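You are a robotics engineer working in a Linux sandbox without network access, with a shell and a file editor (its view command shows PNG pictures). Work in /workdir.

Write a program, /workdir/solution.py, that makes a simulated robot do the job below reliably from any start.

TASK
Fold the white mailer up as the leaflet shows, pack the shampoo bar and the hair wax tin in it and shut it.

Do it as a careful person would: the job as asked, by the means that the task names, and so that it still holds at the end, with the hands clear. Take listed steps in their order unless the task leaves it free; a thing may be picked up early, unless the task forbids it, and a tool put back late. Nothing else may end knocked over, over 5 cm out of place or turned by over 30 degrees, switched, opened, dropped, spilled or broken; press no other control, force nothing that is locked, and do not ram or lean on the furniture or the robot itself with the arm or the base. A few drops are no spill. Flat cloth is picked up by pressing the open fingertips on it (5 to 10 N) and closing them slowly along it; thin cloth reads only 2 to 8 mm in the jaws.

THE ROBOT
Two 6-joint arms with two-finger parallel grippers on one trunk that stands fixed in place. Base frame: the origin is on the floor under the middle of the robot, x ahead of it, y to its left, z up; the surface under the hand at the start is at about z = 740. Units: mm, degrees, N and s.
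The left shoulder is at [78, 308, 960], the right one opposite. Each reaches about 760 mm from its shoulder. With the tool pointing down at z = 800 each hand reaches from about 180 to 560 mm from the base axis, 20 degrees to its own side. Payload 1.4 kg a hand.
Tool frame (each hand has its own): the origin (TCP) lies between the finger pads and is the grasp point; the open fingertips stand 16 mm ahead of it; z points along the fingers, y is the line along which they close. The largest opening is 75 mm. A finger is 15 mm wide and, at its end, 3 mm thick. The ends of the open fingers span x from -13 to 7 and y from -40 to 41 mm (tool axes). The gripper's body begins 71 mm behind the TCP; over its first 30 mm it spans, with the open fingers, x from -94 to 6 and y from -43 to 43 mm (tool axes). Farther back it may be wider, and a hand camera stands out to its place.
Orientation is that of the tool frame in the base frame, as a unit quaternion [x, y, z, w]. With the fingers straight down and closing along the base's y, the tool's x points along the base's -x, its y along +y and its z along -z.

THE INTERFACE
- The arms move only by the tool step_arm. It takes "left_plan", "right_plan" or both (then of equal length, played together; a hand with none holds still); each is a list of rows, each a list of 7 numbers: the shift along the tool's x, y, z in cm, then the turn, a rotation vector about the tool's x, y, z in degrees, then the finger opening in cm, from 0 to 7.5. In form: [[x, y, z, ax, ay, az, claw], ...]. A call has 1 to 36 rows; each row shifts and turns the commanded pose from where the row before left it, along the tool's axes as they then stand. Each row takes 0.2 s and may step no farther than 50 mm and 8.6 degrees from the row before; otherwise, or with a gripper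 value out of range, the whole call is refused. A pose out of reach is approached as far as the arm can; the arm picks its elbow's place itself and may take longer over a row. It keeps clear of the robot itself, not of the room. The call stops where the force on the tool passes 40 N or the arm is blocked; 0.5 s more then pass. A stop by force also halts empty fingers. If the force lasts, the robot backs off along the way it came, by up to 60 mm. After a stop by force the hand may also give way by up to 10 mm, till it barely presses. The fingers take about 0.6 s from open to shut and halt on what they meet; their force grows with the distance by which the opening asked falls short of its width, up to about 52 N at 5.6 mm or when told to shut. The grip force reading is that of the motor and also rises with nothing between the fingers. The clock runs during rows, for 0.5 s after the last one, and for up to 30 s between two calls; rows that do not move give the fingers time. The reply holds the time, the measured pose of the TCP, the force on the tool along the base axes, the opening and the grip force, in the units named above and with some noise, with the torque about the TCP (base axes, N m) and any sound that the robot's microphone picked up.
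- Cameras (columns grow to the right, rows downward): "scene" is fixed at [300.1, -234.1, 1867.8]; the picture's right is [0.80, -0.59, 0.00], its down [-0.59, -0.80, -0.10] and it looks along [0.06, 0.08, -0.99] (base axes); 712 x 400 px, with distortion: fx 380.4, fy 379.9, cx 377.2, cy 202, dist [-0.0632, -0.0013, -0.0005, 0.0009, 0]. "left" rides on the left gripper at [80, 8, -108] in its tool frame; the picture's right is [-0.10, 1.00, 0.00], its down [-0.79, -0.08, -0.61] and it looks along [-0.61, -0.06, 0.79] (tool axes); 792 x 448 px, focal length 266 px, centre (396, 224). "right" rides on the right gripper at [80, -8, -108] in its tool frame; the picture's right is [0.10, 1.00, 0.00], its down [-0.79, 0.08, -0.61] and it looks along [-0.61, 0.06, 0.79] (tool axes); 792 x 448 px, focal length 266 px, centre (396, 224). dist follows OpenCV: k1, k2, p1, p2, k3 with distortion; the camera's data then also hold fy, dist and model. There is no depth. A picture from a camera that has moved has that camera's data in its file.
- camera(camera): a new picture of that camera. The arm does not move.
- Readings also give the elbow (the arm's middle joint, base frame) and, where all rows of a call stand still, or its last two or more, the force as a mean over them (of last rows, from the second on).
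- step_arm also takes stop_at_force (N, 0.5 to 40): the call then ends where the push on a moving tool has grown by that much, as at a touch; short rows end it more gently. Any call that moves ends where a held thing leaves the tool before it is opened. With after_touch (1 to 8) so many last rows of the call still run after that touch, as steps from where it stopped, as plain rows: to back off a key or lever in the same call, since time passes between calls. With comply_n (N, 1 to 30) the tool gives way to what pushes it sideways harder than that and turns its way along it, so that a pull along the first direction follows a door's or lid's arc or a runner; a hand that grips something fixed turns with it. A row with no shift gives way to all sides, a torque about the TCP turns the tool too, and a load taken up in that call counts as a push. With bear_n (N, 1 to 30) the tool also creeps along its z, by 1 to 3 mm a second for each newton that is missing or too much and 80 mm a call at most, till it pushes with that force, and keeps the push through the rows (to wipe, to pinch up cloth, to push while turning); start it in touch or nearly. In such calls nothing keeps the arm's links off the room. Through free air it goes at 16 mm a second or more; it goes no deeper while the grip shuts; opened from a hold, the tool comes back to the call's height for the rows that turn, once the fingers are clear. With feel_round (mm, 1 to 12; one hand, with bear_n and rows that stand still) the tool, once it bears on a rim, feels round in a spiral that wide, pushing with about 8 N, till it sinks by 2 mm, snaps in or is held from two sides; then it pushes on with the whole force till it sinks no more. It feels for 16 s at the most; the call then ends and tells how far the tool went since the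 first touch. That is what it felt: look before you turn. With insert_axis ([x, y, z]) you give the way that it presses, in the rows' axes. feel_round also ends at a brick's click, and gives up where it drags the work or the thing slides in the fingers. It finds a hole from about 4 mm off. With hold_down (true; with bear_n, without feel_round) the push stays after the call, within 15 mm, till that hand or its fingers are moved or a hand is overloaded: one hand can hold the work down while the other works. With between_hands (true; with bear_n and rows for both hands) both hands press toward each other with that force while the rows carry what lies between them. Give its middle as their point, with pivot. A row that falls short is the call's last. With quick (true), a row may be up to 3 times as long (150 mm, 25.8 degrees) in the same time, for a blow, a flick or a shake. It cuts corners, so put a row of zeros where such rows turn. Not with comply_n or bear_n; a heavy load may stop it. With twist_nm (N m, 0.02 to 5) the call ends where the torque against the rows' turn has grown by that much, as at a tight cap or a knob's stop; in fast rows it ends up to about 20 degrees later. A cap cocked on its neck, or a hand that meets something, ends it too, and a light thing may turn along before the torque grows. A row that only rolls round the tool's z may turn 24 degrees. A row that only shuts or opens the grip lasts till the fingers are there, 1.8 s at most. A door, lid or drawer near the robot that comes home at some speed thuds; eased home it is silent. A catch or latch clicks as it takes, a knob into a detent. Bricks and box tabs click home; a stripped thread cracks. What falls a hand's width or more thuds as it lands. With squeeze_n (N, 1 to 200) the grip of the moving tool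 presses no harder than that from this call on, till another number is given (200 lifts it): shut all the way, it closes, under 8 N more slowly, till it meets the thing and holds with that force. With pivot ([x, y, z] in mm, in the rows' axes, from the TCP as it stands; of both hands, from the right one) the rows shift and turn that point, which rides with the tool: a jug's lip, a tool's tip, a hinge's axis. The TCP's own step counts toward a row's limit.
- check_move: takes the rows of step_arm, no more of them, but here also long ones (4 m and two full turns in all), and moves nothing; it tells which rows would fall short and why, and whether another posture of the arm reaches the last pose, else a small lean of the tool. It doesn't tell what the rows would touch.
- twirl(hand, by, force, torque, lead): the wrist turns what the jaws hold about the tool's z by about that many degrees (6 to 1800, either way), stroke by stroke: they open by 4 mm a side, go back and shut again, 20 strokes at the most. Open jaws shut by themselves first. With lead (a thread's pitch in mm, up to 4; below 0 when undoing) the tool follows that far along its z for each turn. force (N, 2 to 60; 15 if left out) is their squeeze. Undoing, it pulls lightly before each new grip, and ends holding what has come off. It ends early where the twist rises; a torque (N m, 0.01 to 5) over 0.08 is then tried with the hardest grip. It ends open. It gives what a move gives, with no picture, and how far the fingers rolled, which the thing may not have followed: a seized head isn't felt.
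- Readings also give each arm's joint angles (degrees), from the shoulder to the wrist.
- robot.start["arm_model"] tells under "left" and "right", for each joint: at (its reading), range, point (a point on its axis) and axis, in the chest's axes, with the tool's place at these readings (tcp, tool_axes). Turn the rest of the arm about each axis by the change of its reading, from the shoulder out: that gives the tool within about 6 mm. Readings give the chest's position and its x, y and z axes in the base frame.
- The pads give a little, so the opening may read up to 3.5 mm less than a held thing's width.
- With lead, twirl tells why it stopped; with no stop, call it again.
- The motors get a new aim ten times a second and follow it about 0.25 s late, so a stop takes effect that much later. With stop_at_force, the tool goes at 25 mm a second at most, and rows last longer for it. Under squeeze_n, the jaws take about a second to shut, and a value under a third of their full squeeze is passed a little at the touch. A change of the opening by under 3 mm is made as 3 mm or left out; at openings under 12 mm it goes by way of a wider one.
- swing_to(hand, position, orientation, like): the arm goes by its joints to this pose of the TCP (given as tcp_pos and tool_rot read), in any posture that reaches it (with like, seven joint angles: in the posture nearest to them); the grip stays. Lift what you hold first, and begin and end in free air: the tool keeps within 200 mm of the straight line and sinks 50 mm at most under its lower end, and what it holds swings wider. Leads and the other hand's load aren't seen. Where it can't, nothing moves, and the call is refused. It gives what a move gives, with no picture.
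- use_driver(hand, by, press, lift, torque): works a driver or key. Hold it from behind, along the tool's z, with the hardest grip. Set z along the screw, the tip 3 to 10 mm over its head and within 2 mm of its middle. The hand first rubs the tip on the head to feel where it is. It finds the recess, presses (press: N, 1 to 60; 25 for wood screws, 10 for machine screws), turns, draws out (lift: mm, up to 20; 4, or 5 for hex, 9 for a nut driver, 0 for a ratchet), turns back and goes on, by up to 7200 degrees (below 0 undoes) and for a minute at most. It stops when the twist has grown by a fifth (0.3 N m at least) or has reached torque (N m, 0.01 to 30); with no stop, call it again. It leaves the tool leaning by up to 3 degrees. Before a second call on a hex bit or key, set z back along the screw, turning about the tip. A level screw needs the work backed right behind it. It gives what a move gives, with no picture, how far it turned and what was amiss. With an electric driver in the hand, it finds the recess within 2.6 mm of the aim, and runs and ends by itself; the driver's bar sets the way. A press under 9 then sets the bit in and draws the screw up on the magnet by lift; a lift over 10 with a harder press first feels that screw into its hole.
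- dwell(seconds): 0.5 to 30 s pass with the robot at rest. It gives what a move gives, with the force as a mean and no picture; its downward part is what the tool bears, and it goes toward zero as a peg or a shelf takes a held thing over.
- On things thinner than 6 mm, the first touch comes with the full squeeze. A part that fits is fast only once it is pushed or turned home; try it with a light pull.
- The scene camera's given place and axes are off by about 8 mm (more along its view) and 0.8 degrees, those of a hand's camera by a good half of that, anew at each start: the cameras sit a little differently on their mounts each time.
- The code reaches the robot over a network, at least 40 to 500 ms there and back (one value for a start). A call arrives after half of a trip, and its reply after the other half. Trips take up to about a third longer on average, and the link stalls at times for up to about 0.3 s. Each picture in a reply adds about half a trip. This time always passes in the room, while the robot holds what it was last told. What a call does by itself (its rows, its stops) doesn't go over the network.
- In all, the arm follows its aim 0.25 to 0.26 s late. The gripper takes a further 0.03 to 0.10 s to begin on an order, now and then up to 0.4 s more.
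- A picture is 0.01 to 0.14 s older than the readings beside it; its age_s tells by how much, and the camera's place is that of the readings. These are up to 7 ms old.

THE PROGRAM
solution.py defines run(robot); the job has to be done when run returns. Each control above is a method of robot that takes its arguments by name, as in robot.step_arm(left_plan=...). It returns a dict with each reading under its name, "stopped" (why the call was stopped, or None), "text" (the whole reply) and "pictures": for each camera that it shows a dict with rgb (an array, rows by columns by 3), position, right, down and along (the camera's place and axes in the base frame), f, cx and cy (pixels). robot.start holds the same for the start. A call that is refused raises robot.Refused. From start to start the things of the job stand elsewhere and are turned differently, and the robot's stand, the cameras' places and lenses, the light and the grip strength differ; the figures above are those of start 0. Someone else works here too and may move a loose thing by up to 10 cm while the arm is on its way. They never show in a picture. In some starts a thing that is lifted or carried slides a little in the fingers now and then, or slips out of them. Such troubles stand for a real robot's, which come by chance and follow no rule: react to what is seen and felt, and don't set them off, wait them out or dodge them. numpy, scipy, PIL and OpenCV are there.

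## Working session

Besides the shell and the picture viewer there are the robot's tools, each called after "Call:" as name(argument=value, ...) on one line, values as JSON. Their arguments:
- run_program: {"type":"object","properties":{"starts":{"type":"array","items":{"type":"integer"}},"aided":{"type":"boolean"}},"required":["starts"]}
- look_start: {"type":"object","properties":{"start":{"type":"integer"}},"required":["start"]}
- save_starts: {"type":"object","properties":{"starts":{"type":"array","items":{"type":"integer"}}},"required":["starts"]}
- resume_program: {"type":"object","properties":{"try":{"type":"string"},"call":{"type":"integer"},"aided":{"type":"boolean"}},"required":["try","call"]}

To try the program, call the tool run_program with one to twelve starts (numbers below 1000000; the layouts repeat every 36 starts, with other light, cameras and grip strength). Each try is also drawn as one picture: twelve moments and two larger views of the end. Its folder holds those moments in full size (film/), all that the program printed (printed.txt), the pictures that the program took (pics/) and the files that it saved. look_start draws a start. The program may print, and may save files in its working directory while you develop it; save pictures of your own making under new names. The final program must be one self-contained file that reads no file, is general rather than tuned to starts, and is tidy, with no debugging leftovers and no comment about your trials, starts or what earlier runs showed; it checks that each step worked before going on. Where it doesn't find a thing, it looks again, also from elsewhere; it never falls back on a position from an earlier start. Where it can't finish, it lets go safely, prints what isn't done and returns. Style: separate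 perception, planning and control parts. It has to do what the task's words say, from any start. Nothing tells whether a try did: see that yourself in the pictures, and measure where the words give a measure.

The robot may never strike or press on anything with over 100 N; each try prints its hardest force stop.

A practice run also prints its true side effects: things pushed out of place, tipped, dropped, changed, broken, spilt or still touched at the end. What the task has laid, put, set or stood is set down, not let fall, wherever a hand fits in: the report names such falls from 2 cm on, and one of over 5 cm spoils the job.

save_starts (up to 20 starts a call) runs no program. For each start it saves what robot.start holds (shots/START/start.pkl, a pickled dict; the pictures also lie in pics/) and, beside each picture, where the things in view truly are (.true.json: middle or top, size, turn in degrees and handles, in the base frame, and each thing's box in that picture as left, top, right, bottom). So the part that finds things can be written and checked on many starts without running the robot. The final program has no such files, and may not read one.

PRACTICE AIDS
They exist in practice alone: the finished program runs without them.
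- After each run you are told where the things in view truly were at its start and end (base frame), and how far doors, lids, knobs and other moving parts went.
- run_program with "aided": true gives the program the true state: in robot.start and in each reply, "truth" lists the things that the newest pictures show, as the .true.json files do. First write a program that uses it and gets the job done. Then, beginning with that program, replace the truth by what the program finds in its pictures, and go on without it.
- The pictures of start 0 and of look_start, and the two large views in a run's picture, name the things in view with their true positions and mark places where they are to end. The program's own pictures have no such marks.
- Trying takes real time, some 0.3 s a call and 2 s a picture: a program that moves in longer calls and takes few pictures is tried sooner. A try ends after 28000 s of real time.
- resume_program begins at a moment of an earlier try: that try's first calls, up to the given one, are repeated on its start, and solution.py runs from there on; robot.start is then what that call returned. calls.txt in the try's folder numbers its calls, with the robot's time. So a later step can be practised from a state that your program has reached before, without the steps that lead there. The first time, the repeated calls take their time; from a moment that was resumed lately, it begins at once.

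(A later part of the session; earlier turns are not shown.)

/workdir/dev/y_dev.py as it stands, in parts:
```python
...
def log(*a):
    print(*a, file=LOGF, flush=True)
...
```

Call:
run_program(starts=[26,0,1,15,13,18], aided=true)

```text
start 26: the program ran to its end; ended at 708 s after 393 calls; force stops 0; side effects: order box right inner is still touched; picture: runs/075_start26/film.png
truly, at the start (base frame, mm): white mailer middle [343.0, -45.0, 741.0], turned -167.0 degrees; shampoo bar middle [443.0, 338.0, 750.0], turned 104.0 degrees; white mailer inside top [344.0, -49.0, 743.0], turned -167.0 degrees; hair wax tin middle [366.0, -389.0, 749.0], turned 51.0 degrees; white mailer front wall middle [325.0, 35.0, 741.0], turned to 0.0 degrees (shut 90.0, open 0.0); white mailer left front ear middle [425.0, 56.0, 741.0], turned to -0.0 degrees (shut 90.0, open 0.0); white mailer right front ear middle [225.0, 12.0, 741.0], turned to -0.0 degrees (shut 90.0, open 0.0); white mailer lid middle [378.0, -203.0, 741.0], turned to -0.0 degrees (shut 90.0, open 0.0); white mailer right lid wing middle [286.0, -224.0, 741.0], turned to 0.0 degrees (shut 90.0, open 0.0); white mailer tuck flap middle [395.0, -278.0, 741.0], turned to -0.0 degrees (shut 90.0, open 0.0); white mailer back wall middle [361.0, -125.0, 741.0], turned to -0.0 degrees (shut 90.0, open 0.0); white mailer right back ear middle [260.0, -146.0, 741.0], turned to 0.0 degrees (shut 90.0, open 0.0); white mailer left outer wall middle [454.0, -20.0, 741.0], turned to -0.0 degrees (shut 90.0, open 0.0); white mailer right outer wall middle [232.0, -69.0, 741.0], turned to -0.0 degrees (shut 90.0, open 0.0); white mailer left lid wing middle [470.0, -183.0, 741.0], turned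 to 0.0 degrees (shut 90.0, open 0.0); white mailer left wall top middle [487.0, -13.0, 741.0], turned to -0.0 degrees (shut 90.0, open 0.0)
truly, at the end (base frame, mm): white mailer middle [421.0, -8.0, 741.0], turned -88.0 degrees; shampoo bar middle [417.0, -40.0, 753.0], turned -178.0 degrees; hair wax tin middle [491.0, -470.0, 749.0], turned 21.0 degrees; white mailer front wall middle [369.0, -9.0, 772.0], turned to 89.9 degrees (shut 90.0, open 0.0); white mailer right wall top middle [423.0, -88.0, 803.0], turned to 81.7 degrees (shut 90.0, open 0.0); white mailer right inner wall middle [423.0, -84.0, 774.0], turned to 97.6 degrees (shut 90.0, open 0.0); white mailer right outer wall middle [423.0, -91.0, 772.0], turned to 89.6 degrees (shut 90.0, open 0.0); white mailer back wall middle [473.0, -6.0, 772.0], turned to 89.4 degrees (shut 90.0, open 0.0); white mailer lid middle [468.0, -6.0, 852.0], turned to 6.7 degrees (shut 90.0, open 0.0); white mailer right lid wing middle [471.0, -100.0, 852.0], turned to -0.5 degrees (shut 90.0, open 0.0); white mailer left wall top middle [418.0, 73.0, 803.0], turned to 83.3 degrees (shut 90.0, open 0.0); white mailer left inner wall middle [419.0, 69.0, 774.0], turned to 96.0 degrees (shut 90.0, open 0.0); white mailer left outer wall middle [418.0, 76.0, 772.0], turned to 89.6 degrees (shut 90.0, open 0.0); white mailer tuck flap middle [460.0, -6.0, 928.0], turned to -1.2 degrees (shut 90.0, open 0.0); white mailer left lid wing middle [464.0, 88.0, 852.0], turned to 1.2 degrees (shut 90.0, open 0.0); leaflet middle [729.0, -55.0, 873.0], turned -85.0 degrees
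truly, parts that move: white mailer front wall turns from 90 (shut) to 0 (open) degrees: 0 at the start, 0 to 144.1 on the way, 89.9 at the end; white mailer left front ear turns from 90 (shut) to 0 (open) degrees: -0 at the start, -21.4 to 166.1 on the way, 89.5 at the end; white mailer right front ear turns from 90 (shut) to 0 (open) degrees: -0 at the start, -21.4 to 166.4 on the way, 89.5 at the end; white mailer lid turns from 90 (shut) to 0 (open) degrees: -0 at the start, -0 to 24.1 on the way, 6.7 at the end; white mailer right lid wing turns from 90 (shut) to 0 (open) degrees: 0 at the start, -0.5 to 0 on the way, -0.5 at the end; white mailer tuck flap turns from 90 (shut) to 0 (open) degrees: -0 at the start, -1.5 to 4 on the way, -1.2 at the end; white mailer back wall turns from 90 (shut) to 0 (open) degrees: -0 at the start, -0 to 143.2 on the way, 89.4 at the end; white mailer right back ear turns from 90 (shut) to 0 (open) degrees: 0 at the start, -18.9 to 172 on the way, 89.5 at the end
Trouble when trying to pack the thing on the left: the shampoo bar did not stay in the mailer.
Trouble when trying to pack the thing on the left: the shampoo bar is no longer where it was.
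Trouble when trying to pack the thing on the left: the shampoo bar is no longer where it was.

start 0: the program ran to its end; ended at 329 s after 184 calls; force stops 0; side effects: order box is still touched; picture: runs/075_start0/film.png
truly, at the start (base frame, mm): white mailer middle [480.0, -58.0, 741.0], turned 180.0 degrees; shampoo bar middle [527.0, 154.0, 750.0], turned -16.0 degrees; white mailer inside top [480.0, -62.0, 743.0], turned 180.0 degrees; hair wax tin middle [380.0, -459.0, 749.0], turned 34.0 degrees; white mailer right back ear middle [377.0, -138.0, 741.0], turned to 0.0 degrees (shut 90.0, open 0.0); white mailer right lid wing middle [385.0, -220.0, 741.0], turned to 0.0 degrees (shut 90.0, open 0.0); white mailer right inner wall middle [299.0, -57.0, 741.0], turned to -0.0 degrees (shut 90.0, open 0.0); white mailer right wall top middle [332.0, -57.0, 741.0], turned to -0.0 degrees (shut 90.0, open 0.0); white mailer right outer wall middle [366.0, -58.0, 741.0], turned to -0.0 degrees (shut 90.0, open 0.0); white mailer lid middle [479.0, -220.0, 741.0], turned to -0.0 degrees (shut 90.0, open 0.0); white mailer back wall middle [480.0, -140.0, 741.0], turned to -0.0 degrees (shut 90.0, open 0.0); white mailer right front ear middle [378.0, 23.0, 741.0], turned to -0.0 degrees (shut 90.0, open 0.0); white mailer tuck flap middle [479.0, -297.0, 741.0], turned to -0.0 degrees (shut 90.0, open 0.0); white mailer front wall middle [480.0, 24.0, 741.0], turned to 0.0 degrees (shut 90.0, open 0.0); white mailer left lid wing middle [574.0, -221.0, 741.0], turned to 0.0 degrees (shut 90.0, open 0.0); white mailer left back ear middle [582.0, -139.0, 741.0], turned to 0.0 degrees (shut 90.0, open 0.0)
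truly, at the end (base frame, mm): white mailer middle [405.0, -3.0, 741.0], turned -180.0 degrees; shampoo bar middle [480.0, 458.0, 750.0], turned 0.0 degrees; white mailer inside top [405.0, -7.0, 743.0], turned -180.0 degrees; hair wax tin middle [380.0, -459.0, 749.0], turned 34.0 degrees; white mailer front wall middle [405.0, 79.0, 742.0], turned to 0.4 degrees (shut 90.0, open 0.0); white mailer back wall middle [405.0, -85.0, 743.0], turned to 2.2 degrees (shut 90.0, open 0.0); white mailer lid middle [405.0, -164.0, 752.0], turned to 7.3 degrees (shut 90.0, open 0.0); white mailer left front ear middle [507.0, 78.0, 742.0], turned to 0.0 degrees (shut 90.0, open 0.0); white mailer right front ear middle [302.0, 78.0, 742.0], turned to 0.0 degrees (shut 90.0, open 0.0); white mailer left back ear middle [507.0, -83.0, 743.0], turned to 0.1 degrees (shut 90.0, open 0.0); white mailer right back ear middle [302.0, -83.0, 743.0], turned to 0.1 degrees (shut 90.0, open 0.0); white mailer left outer wall middle [519.0, -2.0, 742.0], turned to 0.0 degrees (shut 90.0, open 0.0); white mailer left lid wing middle [499.0, -164.0, 752.0], turned to -0.0 degrees (shut 90.0, open 0.0); white mailer right outer wall middle [291.0, -3.0, 742.0], turned to 0.0 degrees (shut 90.0, open 0.0); white mailer right lid wing middle [311.0, -165.0, 752.0], turned to -0.0 degrees (shut 90.0, open 0.0); white mailer tuck flap middle [405.0, -240.0, 765.0], turned to 0.8 degrees (shut 90.0, open 0.0)
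truly, parts that move: white mailer right back ear turns from 90 (shut) to 0 (open) degrees: 0 at the start, 0 to 0.1 on the way, 0.1 at the end; white mailer right lid wing turns from 90 (shut) to 0 (open) degrees: 0 at the start, 0 to 0 on the way, -0 at the end; white mailer right inner wall turns from 90 (shut) to 0 (open) degrees: -0 at the start, -0 to -0 on the way, -0 at the end; white mailer right wall top turns from 90 (shut) to 0 (open) degrees: -0 at the start, -0 to -0 on the way, -0 at the end; white mailer right outer wall turns from 90 (shut) to 0 (open) degrees: -0 at the start, -0 to 0.1 on the way, 0 at the end; white mailer lid turns from 90 (shut) to 0 (open) degrees: -0 at the start, -0 to 8 on the way, 7.3 at the end; white mailer back wall turns from 90 (shut) to 0 (open) degrees: -0 at the start, -0 to 3 on the way, 2.2 at the end; white mailer right front ear turns from 90 (shut) to 0 (open) degrees: -0 at the start, -0 to -0 on the way, 0 at the end
Trouble when trying to raise the back wall: the back wall does not stand.
Trouble when trying to raise the back wall: the back wall does not stand.
Trouble when trying to raise the back wall: the back wall does not stand.

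start 1: the program ran to its end; ended at 579 s after 333 calls; force stops 0; side effects: none; picture: runs/075_start1/film.png
truly, at the start (base frame, mm): white mailer middle [438.0, -46.0, 741.0], turned -85.0 degrees; shampoo bar middle [620.0, 158.0, 750.0], turned 40.0 degrees; white mailer inside top [442.0, -45.0, 743.0], turned -85.0 degrees; hair wax tin middle [585.0, -242.0, 749.0], turned 14.0 degrees; white mailer left front ear middle [349.0, 49.0, 741.0], turned to -0.0 degrees (shut 90.0, open 0.0); white mailer left inner wall middle [422.0, 134.0, 741.0], turned to -0.0 degrees (shut 90.0, open 0.0); white mailer left wall top middle [425.0, 101.0, 741.0], turned to -0.0 degrees (shut 90.0, open 0.0); white mailer left outer wall middle [428.0, 68.0, 741.0], turned to -0.0 degrees (shut 90.0, open 0.0); white mailer front wall middle [357.0, -53.0, 741.0], turned to 0.0 degrees (shut 90.0, open 0.0); white mailer left back ear middle [509.0, 64.0, 741.0], turned to 0.0 degrees (shut 90.0, open 0.0); white mailer back wall middle [520.0, -38.0, 741.0], turned to -0.0 degrees (shut 90.0, open 0.0); white mailer right front ear middle [368.0, -155.0, 741.0], turned to -0.0 degrees (shut 90.0, open 0.0); white mailer left lid wing middle [592.0, 63.0, 741.0], turned to 0.0 degrees (shut 90.0, open 0.0); white mailer right outer wall middle [449.0, -159.0, 741.0], turned to -0.0 degrees (shut 90.0, open 0.0); white mailer lid middle [600.0, -31.0, 741.0], turned to -0.0 degrees (shut 90.0, open 0.0); white mailer right inner wall middle [455.0, -226.0, 741.0], turned to -0.0 degrees (shut 90.0, open 0.0)
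truly, at the end (base frame, mm): white mailer middle [456.0, 47.0, 741.0], turned -81.0 degrees; shampoo bar middle [479.0, 459.0, 750.0], turned 0.0 degrees; white mailer inside top [460.0, 48.0, 743.0], turned -81.0 degrees; hair wax tin middle [480.0, -462.0, 749.0], turned 14.0 degrees; white mailer left wall top middle [445.0, 126.0, 803.0], turned to 80.8 degrees (shut 90.0, open 0.0); white mailer left inner wall middle [445.0, 123.0, 774.0], turned to 98.4 degrees (shut 90.0, open 0.0); white mailer left outer wall middle [444.0, 130.0, 772.0], turned to 89.6 degrees (shut 90.0, open 0.0); white mailer front wall middle [405.0, 39.0, 772.0], turned to 89.7 degrees (shut 90.0, open 0.0); white mailer left lid wing middle [484.0, 147.0, 852.0], turned to 0.6 degrees (shut 90.0, open 0.0); white mailer lid middle [499.0, 53.0, 852.0], turned to 7.7 degrees (shut 90.0, open 0.0); white mailer back wall middle [507.0, 55.0, 772.0], turned to 91.1 degrees (shut 90.0, open 0.0); white mailer tuck flap middle [488.0, 52.0, 928.0], turned to -1.2 degrees (shut 90.0, open 0.0); white mailer right front ear middle [417.0, -62.0, 771.0], turned to -8.2 degrees (shut 90.0, open 0.0); white mailer right lid wing middle [505.0, -40.0, 851.0], turned to 19.2 degrees (shut 90.0, open 0.0); white mailer right outer wall middle [473.0, -66.0, 742.0], turned to 0.1 degrees (shut 90.0, open 0.0); white mailer right back ear middle [526.0, -46.0, 771.0], turned to -10.7 degrees (shut 90.0, open 0.0)
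truly, parts that move: white mailer left front ear turns from 90 (shut) to 0 (open) degrees: -0 at the start, -20.2 to 165.8 on the way, 89.5 at the end; white mailer left inner wall turns from 90 (shut) to 0 (open) degrees: -0 at the start, -0 to 109.7 on the way, 98.4 at the end; white mailer left wall top turns from 90 (shut) to 0 (open) degrees: -0 at the start, -0 to 98.3 on the way, 80.8 at the end; white mailer left outer wall turns from 90 (shut) to 0 (open) degrees: -0 at the start, -0 to 90.5 on the way, 89.6 at the end; white mailer front wall turns from 90 (shut) to 0 (open) degrees: 0 at the start, 0 to 143.7 on the way, 89.7 at the end; white mailer left back ear turns from 90 (shut) to 0 (open) degrees: 0 at the start, -24.4 to 166.3 on the way, 89.5 at the end; white mailer back wall turns from 90 (shut) to 0 (open) degrees: -0 at the start, -0 to 145.2 on the way, 91.1 at the end; white mailer right front ear turns from 90 (shut) to 0 (open) degrees: -0 at the start, -20.2 to -0 on the way, -8.2 at the end
Trouble when trying to fold the right wall: the mailer does not look as it should.
Trouble when trying to fold the right wall: the mailer does not look as it should.
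Trouble when trying to fold the right wall: the mailer does not look as it should.

start 15: the program ran to its end; ended at 406 s after 245 calls; force stops 0; side effects: none; picture: runs/075_start15/film.png
truly, at the start (base frame, mm): white mailer middle [325.0, -92.0, 741.0], turned -145.0 degrees; shampoo bar middle [371.0, 112.0, 750.0], turned 48.0 degrees; white mailer inside top [328.0, -96.0, 743.0], turned -145.0 degrees; hair wax tin middle [407.0, -410.0, 749.0], turned -80.0 degrees; white mailer front wall middle [279.0, -25.0, 741.0], turned to 0.0 degrees (shut 90.0, open 0.0); white mailer left front ear middle [364.0, 32.0, 741.0], turned to -0.0 degrees (shut 90.0, open 0.0); white mailer right front ear middle [195.0, -84.0, 741.0], turned to -0.0 degrees (shut 90.0, open 0.0); white mailer left outer wall middle [419.0, -28.0, 741.0], turned to -0.0 degrees (shut 90.0, open 0.0); white mailer left wall top middle [447.0, -9.0, 741.0], turned to -0.0 degrees (shut 90.0, open 0.0); white mailer left inner wall middle [474.0, 10.0, 741.0], turned to -0.0 degrees (shut 90.0, open 0.0); white mailer right outer wall middle [231.0, -157.0, 741.0], turned to -0.0 degrees (shut 90.0, open 0.0); white mailer back wall middle [372.0, -160.0, 741.0], turned to -0.0 degrees (shut 90.0, open 0.0); white mailer left back ear middle [455.0, -101.0, 741.0], turned to 0.0 degrees (shut 90.0, open 0.0); white mailer right wall top middle [204.0, -176.0, 741.0], turned to -0.0 degrees (shut 90.0, open 0.0); white mailer right inner wall middle [176.0, -195.0, 741.0], turned to -0.0 degrees (shut 90.0, open 0.0); white mailer right back ear middle [287.0, -217.0, 741.0], turned to 0.0 degrees (shut 90.0, open 0.0)
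truly, at the end (base frame, mm): white mailer middle [381.0, -46.0, 741.0], turned -154.0 degrees; shampoo bar middle [490.0, 464.0, 750.0], turned 1.0 degrees; white mailer inside top [383.0, -50.0, 743.0], turned -154.0 degrees; hair wax tin middle [494.0, -455.0, 749.0], turned -80.0 degrees; white mailer right lid wing middle [331.0, -158.0, 849.0], turned to -0.0 degrees (shut 90.0, open 0.0); white mailer tuck flap middle [422.0, -131.0, 924.0], turned to -0.8 degrees (shut 90.0, open 0.0); white mailer lid middle [416.0, -118.0, 849.0], turned to 6.6 degrees (shut 90.0, open 0.0); white mailer right back ear middle [317.0, -147.0, 768.0], turned to -7.7 degrees (shut 90.0, open 0.0); white mailer back wall middle [408.0, -101.0, 771.0], turned to 72.5 degrees (shut 90.0, open 0.0); white mailer right wall top middle [248.0, -110.0, 742.0], turned to 0.0 degrees (shut 90.0, open 0.0); white mailer right inner wall middle [218.0, -125.0, 742.0], turned to 0.0 degrees (shut 90.0, open 0.0); white mailer left lid wing middle [501.0, -77.0, 849.0], turned to -0.0 degrees (shut 90.0, open 0.0); white mailer right outer wall middle [279.0, -96.0, 742.0], turned to 0.0 degrees (shut 90.0, open 0.0); white mailer left front ear middle [442.0, 64.0, 762.0], turned to 0.0 degrees (shut 90.0, open 0.0); white mailer left back ear middle [501.0, -59.0, 768.0], turned to -7.7 degrees (shut 90.0, open 0.0); white mailer front wall middle [350.0, 20.0, 762.0], turned to 43.7 degrees (shut 90.0, open 0.0)
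truly, parts that move: white mailer front wall turns from 90 (shut) to 0 (open) degrees: 0 at the start, 0 to 85.8 on the way, 43.7 at the end; white mailer left front ear turns from 90 (shut) to 0 (open) degrees: -0 at the start, -0 to -0 on the way, 0 at the end; white mailer right front ear turns from 90 (shut) to 0 (open) degrees: -0 at the start, -0 to 0.1 on the way, 0 at the end; white mailer left outer wall turns from 90 (shut) to 0 (open) degrees: -0 at the start, -0 to 0.2 on the way, 0.1 at the end; white mailer left wall top turns from 90 (shut) to 0 (open) degrees: -0 at the start, -0 to -0 on the way, -0 at the end; white mailer left inner wall turns from 90 (shut) to 0 (open) degrees: -0 at the start, -0 to -0 on the way, -0 at the end; white mailer right outer wall turns from 90 (shut) to 0 (open) degrees: -0 at the start, -0 to 0.7 on the way, 0 at the end; white mailer back wall turns from 90 (shut) to 0 (open) degrees: -0 at the start, -0 to 143.3 on the way, 72.5 at the end
Trouble when trying to make room: the thing is not between the fingers.
Trouble when trying to turn the mailer: the mailer does not look as it should.
Trouble when trying to turn the mailer: the mailer does not look as it should.

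start 13: the program ran to its end; ended at 605 s after 291 calls; force stops 0; side effects: order box front is still touched; order box left back ear is still touched; picture: runs/075_start13/film.png
truly, at the start (base frame, mm): white mailer middle [433.0, -151.0, 741.0], turned 106.0 degrees; shampoo bar middle [445.0, 366.0, 750.0], turned -110.0 degrees; white mailer inside top [429.0, -152.0, 743.0], turned 106.0 degrees; hair wax tin middle [395.0, -441.0, 749.0], turned 124.0 degrees; white mailer lid middle [277.0, -197.0, 741.0], turned to -0.0 degrees (shut 90.0, open 0.0); white mailer left lid wing middle [304.0, -287.0, 741.0], turned to 0.0 degrees (shut 90.0, open 0.0); white mailer back wall middle [354.0, -174.0, 741.0], turned to -0.0 degrees (shut 90.0, open 0.0); white mailer left back ear middle [385.0, -272.0, 741.0], turned to 0.0 degrees (shut 90.0, open 0.0); white mailer tuck flap middle [204.0, -218.0, 741.0], turned to -0.0 degrees (shut 90.0, open 0.0); white mailer right lid wing middle [250.0, -106.0, 741.0], turned to 0.0 degrees (shut 90.0, open 0.0); white mailer left outer wall middle [465.0, -260.0, 741.0], turned to -0.0 degrees (shut 90.0, open 0.0); white mailer right back ear middle [327.0, -75.0, 741.0], turned to 0.0 degrees (shut 90.0, open 0.0); white mailer left wall top middle [475.0, -292.0, 741.0], turned to -0.0 degrees (shut 90.0, open 0.0); white mailer left inner wall middle [484.0, -324.0, 741.0], turned to -0.0 degrees (shut 90.0, open 0.0); white mailer right outer wall middle [401.0, -41.0, 741.0], turned to -0.0 degrees (shut 90.0, open 0.0); white mailer front wall middle [511.0, -128.0, 741.0], turned to 0.0 degrees (shut 90.0, open 0.0)
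truly, at the end (base frame, mm): white mailer middle [422.0, 8.0, 742.0], turned -90.0 degrees; shampoo bar middle [485.0, 459.0, 750.0], turned 179.0 degrees; white mailer inside top [426.0, 8.0, 743.0], turned -90.0 degrees; hair wax tin middle [395.0, -441.0, 749.0], turned 124.0 degrees; white mailer left back ear middle [499.0, 110.0, 756.0], turned to -3.2 degrees (shut 90.0, open 0.0); white mailer front wall middle [370.0, 7.0, 772.0], turned to 88.4 degrees (shut 90.0, open 0.0); white mailer right front ear middle [370.0, -95.0, 771.0], turned to 0.0 degrees (shut 90.0, open 0.0); white mailer left outer wall middle [422.0, 122.0, 742.0], turned to 0.4 degrees (shut 90.0, open 0.0); white mailer left lid wing middle [565.0, 103.0, 803.0], turned to -1.1 degrees (shut 90.0, open 0.0); white mailer left wall top middle [422.0, 155.0, 742.0], turned to -0.0 degrees (shut 90.0, open 0.0); white mailer back wall middle [500.0, 8.0, 757.0], turned to 31.3 degrees (shut 90.0, open 0.0); white mailer right outer wall middle [423.0, -106.0, 742.0], turned to 0.0 degrees (shut 90.0, open 0.0); white mailer left inner wall middle [421.0, 188.0, 742.0], turned to -0.0 degrees (shut 90.0, open 0.0); white mailer right wall top middle [423.0, -140.0, 742.0], turned to 0.0 degrees (shut 90.0, open 0.0); white mailer lid middle [566.0, 8.0, 803.0], turned to 5.9 degrees (shut 90.0, open 0.0); white mailer right back ear middle [500.0, -94.0, 756.0], turned to -3.2 degrees (shut 90.0, open 0.0)
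truly, parts that move: white mailer lid turns from 90 (shut) to 0 (open) degrees: -0 at the start, -1.7 to 24.5 on the way, 5.9 at the end; white mailer left lid wing turns from 90 (shut) to 0 (open) degrees: 0 at the start, -1.1 to 0 on the way, -1.1 at the end; white mailer back wall turns from 90 (shut) to 0 (open) degrees: -0 at the start, -0 to 144.4 on the way, 31.3 at the end; white mailer left back ear turns from 90 (shut) to 0 (open) degrees: 0 at the start, -22.3 to 0 on the way, -3.2 at the end; white mailer tuck flap turns from 90 (shut) to 0 (open) degrees: -0 at the start, -2.1 to 3.9 on the way, -1 at the end; white mailer right lid wing turns from 90 (shut) to 0 (open) degrees: 0 at the start, -0.8 to 0 on the way, -0.8 at the end; white mailer left outer wall turns from 90 (shut) to 0 (open) degrees: -0 at the start, -0 to 0.5 on the way, 0.4 at the end; white mailer right back ear turns from 90 (shut) to 0 (open) degrees: 0 at the start, -22.3 to 0 on the way, -3.2 at the end
Trouble when trying to raise the front wall: a pose was out of reach.
Trouble when trying to raise the front wall: the front wall does not stand.
Trouble when trying to fold the left wall: the mailer does not look as it should.

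start 18: the program ran to its end; ended at 684 s after 400 calls; force stops 0; side effects: order box front is still touched; order box flap is still touched; picture: runs/075_start18/film.png
truly, at the start (base frame, mm): white mailer middle [359.0, 124.0, 741.0], turned 80.0 degrees; shampoo bar middle [252.0, 315.0, 750.0], turned -173.0 degrees; white mailer inside top [355.0, 125.0, 743.0], turned 80.0 degrees; hair wax tin middle [348.0, -280.0, 749.0], turned -12.0 degrees; white mailer left inner wall middle [328.0, -54.0, 741.0], turned to -0.0 degrees (shut 90.0, open 0.0); white mailer left wall top middle [334.0, -22.0, 741.0], turned to -0.0 degrees (shut 90.0, open 0.0); white mailer left back ear middle [262.0, 37.0, 741.0], turned to 0.0 degrees (shut 90.0, open 0.0); white mailer back wall middle [279.0, 138.0, 741.0], turned to -0.0 degrees (shut 90.0, open 0.0); white mailer left outer wall middle [339.0, 12.0, 741.0], turned to -0.0 degrees (shut 90.0, open 0.0); white mailer right back ear middle [298.0, 239.0, 741.0], turned to 0.0 degrees (shut 90.0, open 0.0); white mailer lid middle [199.0, 152.0, 741.0], turned to -0.0 degrees (shut 90.0, open 0.0); white mailer right lid wing middle [216.0, 245.0, 741.0], turned to 0.0 degrees (shut 90.0, open 0.0); white mailer right outer wall middle [379.0, 236.0, 741.0], turned to -0.0 degrees (shut 90.0, open 0.0); white mailer left lid wing middle [183.0, 60.0, 741.0], turned to 0.0 degrees (shut 90.0, open 0.0); white mailer right wall top middle [385.0, 270.0, 741.0], turned to -0.0 degrees (shut 90.0, open 0.0); white mailer left front ear middle [421.0, 9.0, 741.0], turned to -0.0 degrees (shut 90.0, open 0.0)
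truly, at the end (base frame, mm): white mailer middle [445.0, 16.0, 742.0], turned -98.0 degrees; shampoo bar middle [357.0, 456.0, 750.0], turned -180.0 degrees; white mailer right lid wing middle [470.0, -81.0, 852.0], turned to 26.8 degrees (shut 90.0, open 0.0); white mailer front wall middle [394.0, 22.0, 772.0], turned to 90.0 degrees (shut 90.0, open 0.0); white mailer right back ear middle [486.0, -93.0, 771.0], turned to -8.9 degrees (shut 90.0, open 0.0); white mailer left inner wall middle [455.0, 91.0, 774.0], turned to 95.6 degrees (shut 90.0, open 0.0); white mailer left wall top middle [456.0, 95.0, 803.0], turned to 83.6 degrees (shut 90.0, open 0.0); white mailer left outer wall middle [456.0, 98.0, 772.0], turned to 89.6 degrees (shut 90.0, open 0.0); white mailer right outer wall middle [430.0, -98.0, 742.0], turned to 0.1 degrees (shut 90.0, open 0.0); white mailer right wall top middle [426.0, -131.0, 742.0], turned to 0.9 degrees (shut 90.0, open 0.0); white mailer back wall middle [496.0, 9.0, 772.0], turned to 90.3 degrees (shut 90.0, open 0.0); white mailer lid middle [492.0, 9.0, 852.0], turned to 4.1 degrees (shut 90.0, open 0.0); white mailer right front ear middle [380.0, -79.0, 771.0], turned to -1.1 degrees (shut 90.0, open 0.0); white mailer right inner wall middle [422.0, -164.0, 743.0], turned to 1.0 degrees (shut 90.0, open 0.0); white mailer left lid wing middle [505.0, 103.0, 852.0], turned to 0.3 degrees (shut 90.0, open 0.0); white mailer tuck flap middle [487.0, 10.0, 929.0], turned to -2.0 degrees (shut 90.0, open 0.0)
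truly, parts that move: white mailer left inner wall turns from 90 (shut) to 0 (open) degrees: -0 at the start, -0 to 110.5 on the way, 95.6 at the end; white mailer left wall top turns from 90 (shut) to 0 (open) degrees: -0 at the start, -0 to 97.9 on the way, 83.6 at the end; white mailer left back ear turns from 90 (shut) to 0 (open) degrees: 0 at the start, -21.3 to 162.2 on the way, 89.6 at the end; white mailer back wall turns from 90 (shut) to 0 (open) degrees: -0 at the start, -0 to 144.1 on the way, 90.3 at the end; white mailer left outer wall turns from 90 (shut) to 0 (open) degrees: -0 at the start, -0 to 90.5 on the way, 89.6 at the end; white mailer right back ear turns from 90 (shut) to 0 (open) degrees: 0 at the start, -21.3 to 0.1 on the way, -8.9 at the end; white mailer lid turns from 90 (shut) to 0 (open) degrees: -0 at the start, -1.2 to 20.4 on the way, 4.1 at the end; white mailer right lid wing turns from 90 (shut) to 0 (open) degrees: 0 at the start, -0.6 to 50.4 on the way, 26.8 at the end
Trouble when trying to make room: the thing is not between the fingers.
Trouble when trying to fold the left wall: the left wall is not locked.
Trouble when trying to fold the right wall: an ear is not folded in.
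```

```bash
cd /workdir && cat > l.sh <<'EOF'
#!/bin/sh
# l.sh RUN_startS from to : part of a log
awk -v a=${2:-0} -v b=${3:-9999} '{n=$1; if($1=="G"||$1=="S"||$1=="===="||$1=="**") n=$2+0; else if($1=="####") n=$3+0; else if ($1 !~ /^[0-9]+$/) n=last; last=n; if(n>=a&&n<=b) print}' /workdir/runs/$1/log.txt | sed 's/-0\([] ]\)/0\1/g; s/ | $//; s/[a-z_]*\(:[0-9]*\)/&/'
EOF
chmod +x l.sh; ./l.sh 075_start26 0 150
```

```text
==== 0 t0 survey the table
1 t2 look_out:1388 l[330 340 180] d[0 0 0] F[1 0 1] w75 r[328 -340 179] d[-2 0 -1] F[0 1 -1] w75 | box[343 -45 741 -167 0] bar[443 338 750 104 0] tin[366 -389 749 51 0]
5 t8 calibrate:1409 l[31 -28 152] d[4 1 2] F[-3 2 0] w75
  G 6-6 calibrate:1410 l 0.98/223 0.1s B[339 -40 -167] err[-4.4 5.2 -0.3] 
7 t11 calibrate:1409 l[12 -4 98] d[-1 -2 -2] F[1 -3 0] w75
  G 8-8 calibrate:1410 l 0.98/203 0.1s B[340 -39 -167] err[-2.6 5.5 -0.4] 
9 t14 calibrate:1411 l[-71 -375 176] d[1 -2 -4] F[2 -1 -1] w75
10 t16 calibrate:1409 r[53 51 151] d[-1 -1 1] F[2 2 -1] w75
  G 11-11 calibrate:1410 r 0.97/231 0.1s B[336 -39 -168] err[-7.2 6.4 -0.6] 
12 t20 calibrate:1409 r[24 40 101] d[-3 1 1] F[-5 -3 0] w75
  G 13-13 calibrate:1410 r 0.99/191 0.1s B[336 -39 -168] err[-6.9 6.4 -0.6] 
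14 t23 calibrate:1411 r[71 294 180] d[0 0 0] F[3 -2 0] w75
16 t24 look_out:1388 l[-76 -370 180] d[-1 1 0] F[2 0 -2] w75 r[71 294 180] d[0 1 0] F[-1 0 -1] w75
  S 19 locate:1428 bar slr [436 345 104] true [443 338 750 104 0]
20 t27 look_out:1388 l[-76 -371 181] d[-1 0 1] F[4 -1 -2] w75 r[71 294 180] d[0 1 0] F[1 0 -1] w75
  S 23 locate:1428 tin slr [358 -384 0] true [366 -389 749 51 0]
==== 23 t27 make room
24 t28 look_out:1388 l[-76 -371 181] d[-1 0 1] F[2 0 0] w75 r[71 293 180] d[0 0 0] F[0 -1 -1] w75
  S 27 locate:1428 bar slr [436 345 104] true [443 338 750 104 0]
28 t31 pick:1442 l[-130 -359 124] d[0 -1 4] F[9 -1 -1] w75
  S 29 pick:1443 bar l [435 347 105] true [443 338 750 104 0]
30 t35 pick:1442 l[-176 -376 54] d[2 1 -1] F[2 2 0] w75
  S 31 pick:1443 bar l [435 347 104] true [443 338 750 104 0]
32 t36 pick:1453 l[-181 -366 34] d[-2 1 1] F[0 -1 1] w75
33 t37 pick:1453 l[-180 -367 33] d[-1 0 1] F[-1 -1 0] w75
34 t39 pick:1454 l[-179 -356 4] d[0 -1 -1] F[0 -1 1] w75
35 t41 pick:1455 l[-178 -354 2] d[1 1 -3] F[-6 -2 0] w51
36 t43 pick:1456 l[-179 -353 23] d[0 1 0] F[0 0 -3] w51 | bar[443 337 771 104 0]
37 t46 shift:1465 l[-250 -456 24] d[-2 0 1] F[5 1 1] w51 | bar[493 450 772 179 1]
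38 t47 shift:1466 l[-245 -454 3] d[3 1 -2] F[-2 0 1] w51 | bar[488 449 751 179 1]
39 t49 shift:1467 l[-245 -455 3] d[3 1 -2] F[3 1 1] w75
40 t51 shift:1468 l[-223 -460 57] d[2 1 -2] F[-3 0 1] w75
41 t53 shift:1469 l[-76 -371 180] d[0 0 0] F[-1 0 -1] w75
42 t54 look_out:1388 l[-75 -371 181] d[0 0 1] F[0 0 -2] w75 r[71 293 180] d[0 0 0] F[-2 0 1] w75
  S 45 locate:1428 tin slr [358 -383 0] true [366 -389 749 51 0]
46 t56 pick:1442 r[71 331 121] d[1 -1 1] F[6 -4 -1] w75
  S 47 pick:1443 tin r [355 -382 0] true [366 -389 749 51 0]
48 t61 pick:1442 r[76 346 55] d[-1 0 0] F[-2 1 -1] w75
  S 49 pick:1443 tin r [354 -381 0] true [366 -389 749 51 0]
50 t62 pick:1453 r[69 340 32] d[0 -2 0] F[0 0 2] w75
51 t64 pick:1453 r[68 342 32] d[0 0 0] F[1 -1 1] w75
52 t65 pick:1454 r[54 340 7] d[-3 2 2] F[1 0 2] w75
53 t67 pick:1455 r[55 339 5] d[-2 1 0] F[-2 3 0] w51 | tin[368 -392 749 51 0]
54 t69 pick:1456 r[55 338 24] d[-2 0 1] F[0 0 -2] w51 | tin[367 -391 768 51 0]
55 t71 shift:1465 r[-51 444 26] d[-1 1 3] F[8 -5 1] w51 | tin[494 -469 773 22 0]
56 t73 shift:1466 r[-48 443 4] d[2 0 -1] F[-1 0 0] w51 | tin[491 -469 751 21 0]
57 t74 shift:1467 r[-48 442 3] d[2 -1 -2] F[2 -1 1] w75 | tin[491 -470 749 21 0]
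58 t76 shift:1468 r[-25 437 58] d[0 -1 -1] F[-2 1 -1] w75
59 t78 shift:1469 r[72 294 181] d[2 1 1] F[1 0 -2] w75
==== 59 t78 slide the blank into place
60 t82 drag:1354 l[-40 -83 75] d[0 -1 2] F[-6 5 -1] w30 r[-37 237 75] d[-2 -1 2] F[-6 1 -1] w30
  G 61-62 drag:1355 lr 0.98/341 0.2s B[336 -38 -167] err[-7.5 6.9 -0.5] 
63 t84 drag:1358 l[-39 -80 12] d[2 1 -1] F[0 0 2] w0 r[-36 239 13] d[-1 1 0] F[-4 0 0] w0
64 t86 drag:1359 l[-39 -82 2] d[1 -1 -1] F[3 -4 7] w0 r[-36 238 1] d[-1 -1 -2] F[-1 0 7] w0
65 t89 drag:1362 l[-126 -98 1] d[-4 -3 -2] F[0 4 5] w0 r[-45 212 2] d[-2 -3 -1] F[3 2 5] w0 | box[388 -10 742 -178 0]
66 t92 drag:1368 l[-39 -83 79] d[0 0 -2] F[1 0 -1] w0 r[-36 240 81] d[0 2 -1] F[-7 -1 -2] w0
  G 67-69 drag:1369 slr 0.99/618 0.3s B[382 -3 -178] err[-6.3 7.2 0.1] 
70 t96 centre_blank:1520 l[41 -344 180] d[2 0 0] F[-6 1 2] w75 r[62 334 180] d[-2 -1 0] F[-2 0 0] w74
71 t99 calibrate:1409 l[60 -42 56] d[-1 -1 1] F[0 0 1] w75
  G 72-72 calibrate:1410 l 0.92/173 0.1s B[381 -3 -178] err[-6.8 6.9 0.1] 
73 t103 calibrate:1409 l[48 -27 52] d[1 0 -3] F[-1 0 1] w75
  G 74-74 calibrate:1410 l 0.93/175 0.1s B[381 -4 -178] err[-6.8 6.3 0.1] 
75 t106 calibrate:1409 l[33 -12 61] d[-1 0 1] F[3 -4 -1] w75
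  G 76-76 calibrate:1410 l 0.97/199 0.2s B[381 -4 -178] err[-6.8 6.2 0.1] 
77 t109 calibrate:1411 l[38 -345 179] d[-1 0 -1] F[0 0 -1] w75
78 t112 calibrate:1409 r[70 81 55] d[-1 1 0] F[-2 -2 0] w74
  G 79-79 calibrate:1410 r 0.98/175 0.1s B[381 -4 -178] err[-7.2 6.5 0.1] 
80 t116 calibrate:1409 r[56 69 55] d[0 1 0] F[-1 -1 -1] w74
  G 81-81 calibrate:1410 r 0.91/195 0.1s B[381 -3 -178] err[-7.3 6.8 0.1] 
82 t118 calibrate:1409 r[40 56 60] d[1 0 0] F[2 2 0] w74
  G 83-83 calibrate:1410 r 0.98/169 0.1s B[381 -3 -178] err[-7.2 6.6 0.1] 
84 t121 calibrate:1411 r[63 337 180] d[0 2 0] F[0 0 -2] w74
==== 84 t121 raise the back wall
85 t125 hold:1310 l[1 -24 18] d[1 1 3] F[2 -1 -2] w27
  G 86-86 hold:1310 l 0.95/124 0.1s B[380 -4 -178] err[-7.9 5.6 -0.1] 
87 t126 hold:1310 l[-1 -25 16] d[-1 0 1] F[-4 1 -2] w0
88 t130 hold:1311 l[0 -28 -1] d[0 -3 -4] F[2 -2 23] w0 | box[389 -12 741 -178 0]
89 t133 prise:1530 r[0 237 17] d[0 -2 0] F[4 1 3] w71
  G 90-90 prise:1530 r 0.90/118 0.1s B[380 -5 -178] err[-8.9 7.1 0.1] 
91 t134 prise:1530 r[-1 238 17] d[-1 -1 0] F[0 0 1] w71
92 t135 prise:1530 r[0 239 15] d[0 0 -1] F[-2 0 -1] w71
93 t139 prise:1531 r[1 230 3] d[1 -1 -1] F[3 4 3] w69
94 t145 prise:1541 r[-4 161 113] d[-4 -24 -9] F[2 3 0] w69 | lid=5
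95 t150 prise:1542 r[0 251 22] d[0 0 -2] F[1 0 -1] w69
  G 96-96 prise:1543 r 0.89/120 0.1s B[380 -7 -178] err[-8.5 5.3 -0.0] 
97 t153 get_under:1550 r[0 282 12] d[0 3 4] F[3 0 6] w33
  G 98-98 get_under:1550 r 0.90/144 0.1s B[380 -7 -178] err[-8.5 5.1 0.1] 
99 t155 get_under:1550 r[1 276 7] d[1 -3 -1] F[6 -3 4] w6
100 t156 get_under:1550 r[1 278 5] d[1 -1 -2] F[-2 1 -1] w0
101 t157 get_under:1550 r[0 279 6] d[0 0 -2] F[0 0 0] w0
102 t158 get_under:1550 r[0 279 6] d[0 0 -1] F[-3 1 -1] w0
103 t160 get_under:1551 r[-2 259 1] d[-2 1 0] F[-2 3 0] w0
105 t170 raise_back:1590 r[-1 -12 199] d[-1 -2 1] F[-2 1 1] w0 | tuck=4 back=91 lid=22
106 t173 raise_back:1591 r[-1 113 197] d[-1 1 -1] F[-2 1 0] w0 | back=63 lid=14
107 t176 raise_back:1592 r[-2 70 56] d[-2 2 7] F[3 2 6] w0 | lid=10 back=70 tuck=1
108 t179 bend:1326 r[-2 7 40] d[-2 -2 11] F[-3 3 5] w0 | back=138 beL=-5 beR=-5
109 t180 bend:1334 r[-2 6 38] d[-2 -3 9] F[0 3 6] w0 | beL=-9 beR=-9
110 t181 bend:1334 r[-2 5 37] d[-2 -4 8] F[0 5 8] w0 | back=140 lid=6 beL=-11 beR=-11
111 t182 bend:1334 r[-2 5 36] d[-2 -5 8] F[-3 3 7] w0
112 t183 bend:1334 r[-1 4 35] d[-1 -5 6] F[-2 4 10] w0 | lid=2 beL=-16 beR=-16
113 t184 bend:1334 r[-1 4 34] d[-1 -6 6] F[4 5 10] w0 | back=143
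114 t185 bend:1334 r[-1 4 34] d[-1 -6 6] F[-1 4 9] w0
116 t196 set_upright:1558 r[-2 78 44] d[-2 0 0] F[3 -1 1] w0 | back=85 lid=8 beL=-8 beR=-8
  G 117-118 set_upright:1559 rs 0.95/200 0.2s B[382 -5 -178] err[-7.0 6.7 -0.1] beR=-4/-8
119 t198 raise_back:1599 r[0 141 44] d[-1 1 0] F[2 -1 0] w0
120 t202 let_go:1315 l[5 -27 14] d[3 -2 -1] F[-3 0 -3] w0
121 t204 let_go:1316 l[0 -72 66] d[0 -2 -4] F[-1 1 -1] w0
  G 122-124 raise_back:1601 slr 0.93/411 0.3s B[382 -5 -178] err[-7.3 6.7 -0.2] beR=-3/-8
==== 124 t204 raise the front wall
125 t209 raise_front:1612 r[-1 50 193] d[-1 0 0] F[0 1 0] w30
126 t211 raise_front:1613 r[1 50 189] d[1 0 -3] F[-2 -1 0] w3
127 t213 raise_front:1614 l[21 -140 26] d[1 0 1] F[0 0 1] w0
  G 128-128 raise_front:1614 l 0.92/154 0.1s B[382 -5 -178] err[-7.3 6.7 0.2] beR=-3/-8
129 t214 raise_front:1614 l[20 -139 25] d[0 1 0] F[-2 0 0] w0
130 t217 raise_front:1616 r[1 147 168] d[1 1 0] F[0 0 0] w3 | box[392 -23 754 -178 13] tuck=-2 back=72
131 t219 get_under:1550 l[20 -127 7] d[0 -1 0] F[0 -1 1] w0
132 t220 get_under:1550 l[18 -125 9] d[-2 1 1] F[1 0 0] w0
133 t221 get_under:1550 l[19 -126 8] d[-1 0 1] F[-1 0 1] w0
134 t222 get_under:1550 l[19 -126 8] d[-1 0 1] F[-2 -1 0] w0
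135 t225 get_under:1551 l[17 -94 3] d[-3 1 2] F[0 -1 2] w0
136 t228 raise_front:1619 r[0 52 192] d[0 1 0] F[6 7 -3] w3 | box[392 -27 748 -178 4] back=92
137 t230 raise_front:1620 r[0 51 193] d[0 1 0] F[1 0 0] w30 | box[392 -27 746 -178 5] back=89
  G 138-139 raise_front:1625 ls 0.95/260 0.2s B[383 -21 -177] err[-9.1 6.5 0.5] front=14/1 back=83/89 beR=-4/-8
140 t234 hold:1310 r[19 22 16] d[-1 0 1] F[0 0 1] w0 | back=83
  G 141-141 hold:1310 r 0.60/80 0.1s B[384 -23 -178] err[-8.2 5.3 -0.3] front=14/1 beR=-3/-8
142 t236 hold:1310 r[20 22 15] d[0 0 0] F[0 -2 0] w0
143 t240 hold:1311 r[29 23 -2] d[9 1 -5] F[0 -1 25] w0 | box[392 -28 741 -178 0] front=11
  G 144-144 raise_front:1628 l 0.90/103 0.1s B[384 -21 -179] err[-8.0 6.6 -0.6] beR=-4/-8
145 t243 raise_front:1629 l[19 -64 48] d[-1 5 6] F[1 -5 0] w0 | front=75
146 t246 bend:1326 l[23 -25 25] d[3 -11 -1] F[5 -9 7] w0 | front=138 feR=-6 feL=-6
147 t248 bend:1334 l[22 -24 24] d[2 -10 -2] F[5 -11 8] w0 | feR=-11 feL=-11
148 t248 bend:1334 l[22 -24 23] d[2 -9 -3] F[4 -10 9] w0 | front=141
149 t249 bend:1334 l[22 -24 22] d[2 -9 -3] F[2 -9 9] w0 | feR=-15 feL=-15
150 t250 bend:1334 l[22 -24 22] d[2 -9 -4] F[3 -10 10] w0
```

```bash
cd /workdir && ./l.sh 075_start26 151 400 | grep -v "bend:\|get_under\|look_out" | cut -c1-150 | awk 'NR<=22 || /====/ || /\*\*/ || /####/ || /!!/ || $1=="S" || ($1=="G") || /pack|pick/' | cut -c1-140
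```

```text
154 t263 set_upright:1558 l[22 -75 40] d[2 0 1] F[-1 1 0] w0 | front=86 feR=-9 feL=-9
  G 155-156 set_upright:1559 ls 0.95/257 0.2s B[385 -23 -178] err[-7.1 6.2 0.1] beR=-2/-8 feL=-5/-9
157 t265 raise_front:1632 l[20 -127 68] d[0 0 -1] F[-1 2 -3] w0
158 t269 let_go:1315 r[21 23 14] d[0 1 -1] F[0 0 -2] w0
159 t274 let_go:1316 r[19 139 237] d[-1 -1 -1] F[-3 -2 2] w0
160 t276 raise_front:1634 l[42 -366 181] d[0 -1 1] F[0 0 -2] w75 r[66 316 178] d[-1 1 -2] F[3 -1 0] w75
  G 161-163 raise_front:1635 slr 0.90/549 0.3s B[385 -23 -178] err[-7.4 5.6 0.3] beR=-3/-8
==== 163 t276 turn the mailer
164 t282 face_front:1649 r[37 -60 84] d[0 -2 3] F[0 -1 2] w30
  G 165-165 face_front:1649 r 0.97/117 0.1s B[386 -23 -178] err[-6.4 5.9 0.3] beR=-3/-8
166 t284 face_front:1649 r[38 -58 81] d[0 0 0] F[2 2 0] w30
167 t285 face_front:1650 r[20 -53 39] d[0 2 -1] F[0 -4 0] w30
168 t286 face_front:1650 r[21 -54 39] d[1 1 -1] F[2 3 0] w30
169 t288 face_front:1651 r[21 -56 40] d[1 -1 0] F[0 1 0] w3
170 t294 face_front:1654 r[24 -5 40] d[-2 -1 0] F[2 1 1] w3 | box[425 -4 743 -90 1] front=83 back=80
171 t295 release:1321 r[21 -55 41] d[-1 2 1] F[1 -1 0] w30 | box[425 -4 741 -90 0]
172 t297 release:1322 r[45 -61 106] d[-1 0 1] F[0 0 -1] w30
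173 t300 face_front:1658 r[343 -82 181] d[0 1 1] F[-1 0 0] w75
  G 174-176 face_front:1659 slr 0.95/702 0.3s B[420 2 -90] err[-5.3 5.7 -0.0] 
==== 176 t300 fold the left wall
177 t305 take_front:1669 r[63 -59 67] d[0 1 0] F[0 0 0] w30
  G 178-178 take_front:1669 r 0.84/148 0.1s B[418 2 -90] err[-6.6 5.8 -0.2] 
  G 183-184 fold_side:1781 ls 0.96/402 0.2s B[419 2 -90] err[-6.1 5.7 0.3] 
  G 186-186 fold_ear:1683 l 0.87/156 0.1s B[419 1 -90] err[-6.1 5.4 0.4] 
  G 196-197 fold_ear:1691 ls 0.78/409 0.2s B[420 2 -90] err[-5.2 6.0 0.3] 
  G 199-199 fold_ear:1683 l 0.93/155 0.1s B[419 1 -90] err[-6.0 4.6 0.3] 
  G 210-211 fold_ear:1691 ls 0.97/304 0.2s B[419 1 -90] err[-6.4 6.4 0.1] feL=94/99
  G 217-218 line_up_ears:1714 ls 0.95/298 0.2s B[419 2 -90] err[-4.7 6.8 0.1] 
  G 221-222 nudge_back:1704 ls 0.94/429 0.2s B[419 2 -90] err[-4.7 6.7 0.1] 
  G 224-224 raise_side:1724 l 0.94/241 0.1s B[418 2 -90] err[-5.7 6.6 0.3] 
  G 233-233 raise_side:1729 l 0.94/245 0.1s B[416 -2 -90] err[-7.0 5.5 0.1] 
   ** 242 heard: click
  G 248-250 fold_side:1798 slr 0.94/691 0.3s B[416 -2 -90] err[-6.5 6.1 -0.3] 
==== 250 t461 fold the right wall
  G 252-252 take_front:1669 l 0.83/152 0.1s B[416 -3 -90] err[-7.5 5.3 -0.4] 
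  G 257-258 fold_side:1781 rs 0.93/273 0.2s B[416 -2 -91] err[-7.4 5.6 0.5] 
  G 260-260 fold_ear:1683 r 0.81/129 0.1s B[416 0 -90] err[-6.7 8.4 0.6] 
  G 269-270 fold_ear:1691 rs 0.93/232 0.2s B[416 -1 -90] err[-7.2 7.2 -0.4] 
  G 272-272 fold_ear:1683 r 0.87/107 0.1s B[415 0 -90] err[-8.1 8.0 -0.5] 
  G 280-281 fold_ear:1691 rs 0.93/214 0.2s B[416 -1 -90] err[-7.1 7.1 -0.3] feR=92/99
  G 288-289 line_up_ears:1714 rs 0.93/199 0.2s B[416 -2 -90] err[-7.0 5.6 -0.3] 
  G 291-291 raise_side:1724 r 0.83/230 0.1s B[416 -2 -90] err[-7.2 5.7 -0.3] 
  G 299-299 raise_side:1729 r 0.87/218 0.1s B[414 2 -90] err[-7.9 7.5 0.6] 
   ** 308 heard: click
  G 314-316 fold_side:1798 slr 0.90/623 0.3s B[415 2 -90] err[-8.4 6.7 -0.1] 
==== 316 t610 pack the thing on the left
  S 320 locate:1428 bar slr [479 455 180] true [488 449 750 180 0]
321 t615 pick:1442 l[-438 18 121] d[-3 0 1] F[2 -4 -1] w74
  S 322 pick:1443 bar l [479 457 180] true [488 449 750 180 0]
323 t617 pick:1442 l[-455 34 51] d[0 1 0] F[1 1 2] w74
  S 324 pick:1443 bar l [480 456 178] true [488 449 750 180 0]
325 t618 pick:1453 l[-454 46 30] d[1 -1 0] F[0 -2 1] w74
326 t620 pick:1454 l[-455 65 4] d[-1 0 -1] F[0 -2 1] w74
327 t622 pick:1455 l[-456 66 5] d[-1 2 0] F[-3 4 -1] w52
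328 t623 pick:1456 l[-455 66 25] d[-1 2 2] F[1 -3 -1] w51 | bar[488 450 770 179 0]
329 t628 pack:1496 l[-181 -14 27] d[1 0 1] F[1 2 2] w51 | bar[406 177 772 -179 0]
  G 330-331 pack:1497 sr 0.93/383 0.2s B[415 2 -90] err[-8.3 6.5 -0.1] 
  S 332 pack:1498 bar l [400 175 169] true [406 177 773 -179 0]
333 t634 pack:1500 l[32 -7 86] d[-1 -2 0] F[-4 -4 -1] w51 | bar[410 -37 831 -180 13]
334 t637 pack:1501 l[30 0 13] d[-1 -1 -1] F[0 -1 0] w51 | bar[417 -35 759 -180 13]
335 t638 pack:1503 l[31 0 13] d[0 -1 -1] F[1 -1 2] w61 | bar[417 -37 753 -180 0]
336 t644 pack:1505 l[-97 -19 86] d[0 -2 0] F[1 1 -1] w61
337 t646 pack:1506 l[-339 -88 179] d[-1 -3 -1] F[1 -3 -1] w75
  G 338-340 pack:1507 slr 0.93/624 0.3s B[413 2 -90] err[-7.5 5.9 -0.1] 
  S 343 pack:1508 bar slr [413 -69 361] true [417 -37 753 -180 0]
#### TROUBLE 343 Trouble('the shampoo bar did not stay in the mailer')
   !! STOP a pose was out of reach
  G 358-360 attempt:1925 slr 0.93/623 0.3s B[413 2 -90] err[-8.1 5.6 -0.1] 
  S 364 locate:1428 bar slr [412 -68 2] true [417 -37 753 -180 0]
365 t674 pick:1442 l[33 -33 124] d[0 2 4] F[4 7 1] w75 | lid=5
  S 366 pick:1443 bar l [425 -33 181] true [417 -37 753 -180 0]
367 t676 pick:1442 l[32 -20 48] d[-3 0 -2] F[-5 -4 0] w75 | box[421 -6 741 -89 0]
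  S 368 pick:1443 bar l None true [417 -38 753 -179 0]
#### TROUBLE 368 Trouble('the shampoo bar is no longer where it was')
  G 383-385 attempt:1925 slr 0.88/675 0.3s B[412 0 -89] err[-8.8 6.4 -0.0] innerL=103/96
  S 389 locate:1428 bar slr [413 -71 2] true [417 -38 753 -179 0]
390 t705 pick:1442 l[37 -34 120] d[2 0 0] F[-3 -3 0] w75
  S 391 pick:1443 bar l [426 -33 183] true [417 -38 753 -179 0]
392 t708 pick:1442 l[34 -19 52] d[-1 -1 2] F[-2 -1 2] w75 | box[421 -8 741 -88 0] bar[417 -40 753 -178 0]
  S 393 pick:1443 bar l None true [417 -40 753 -178 0]
#### TROUBLE 393 Trouble('the shampoo bar is no longer where it was')
```

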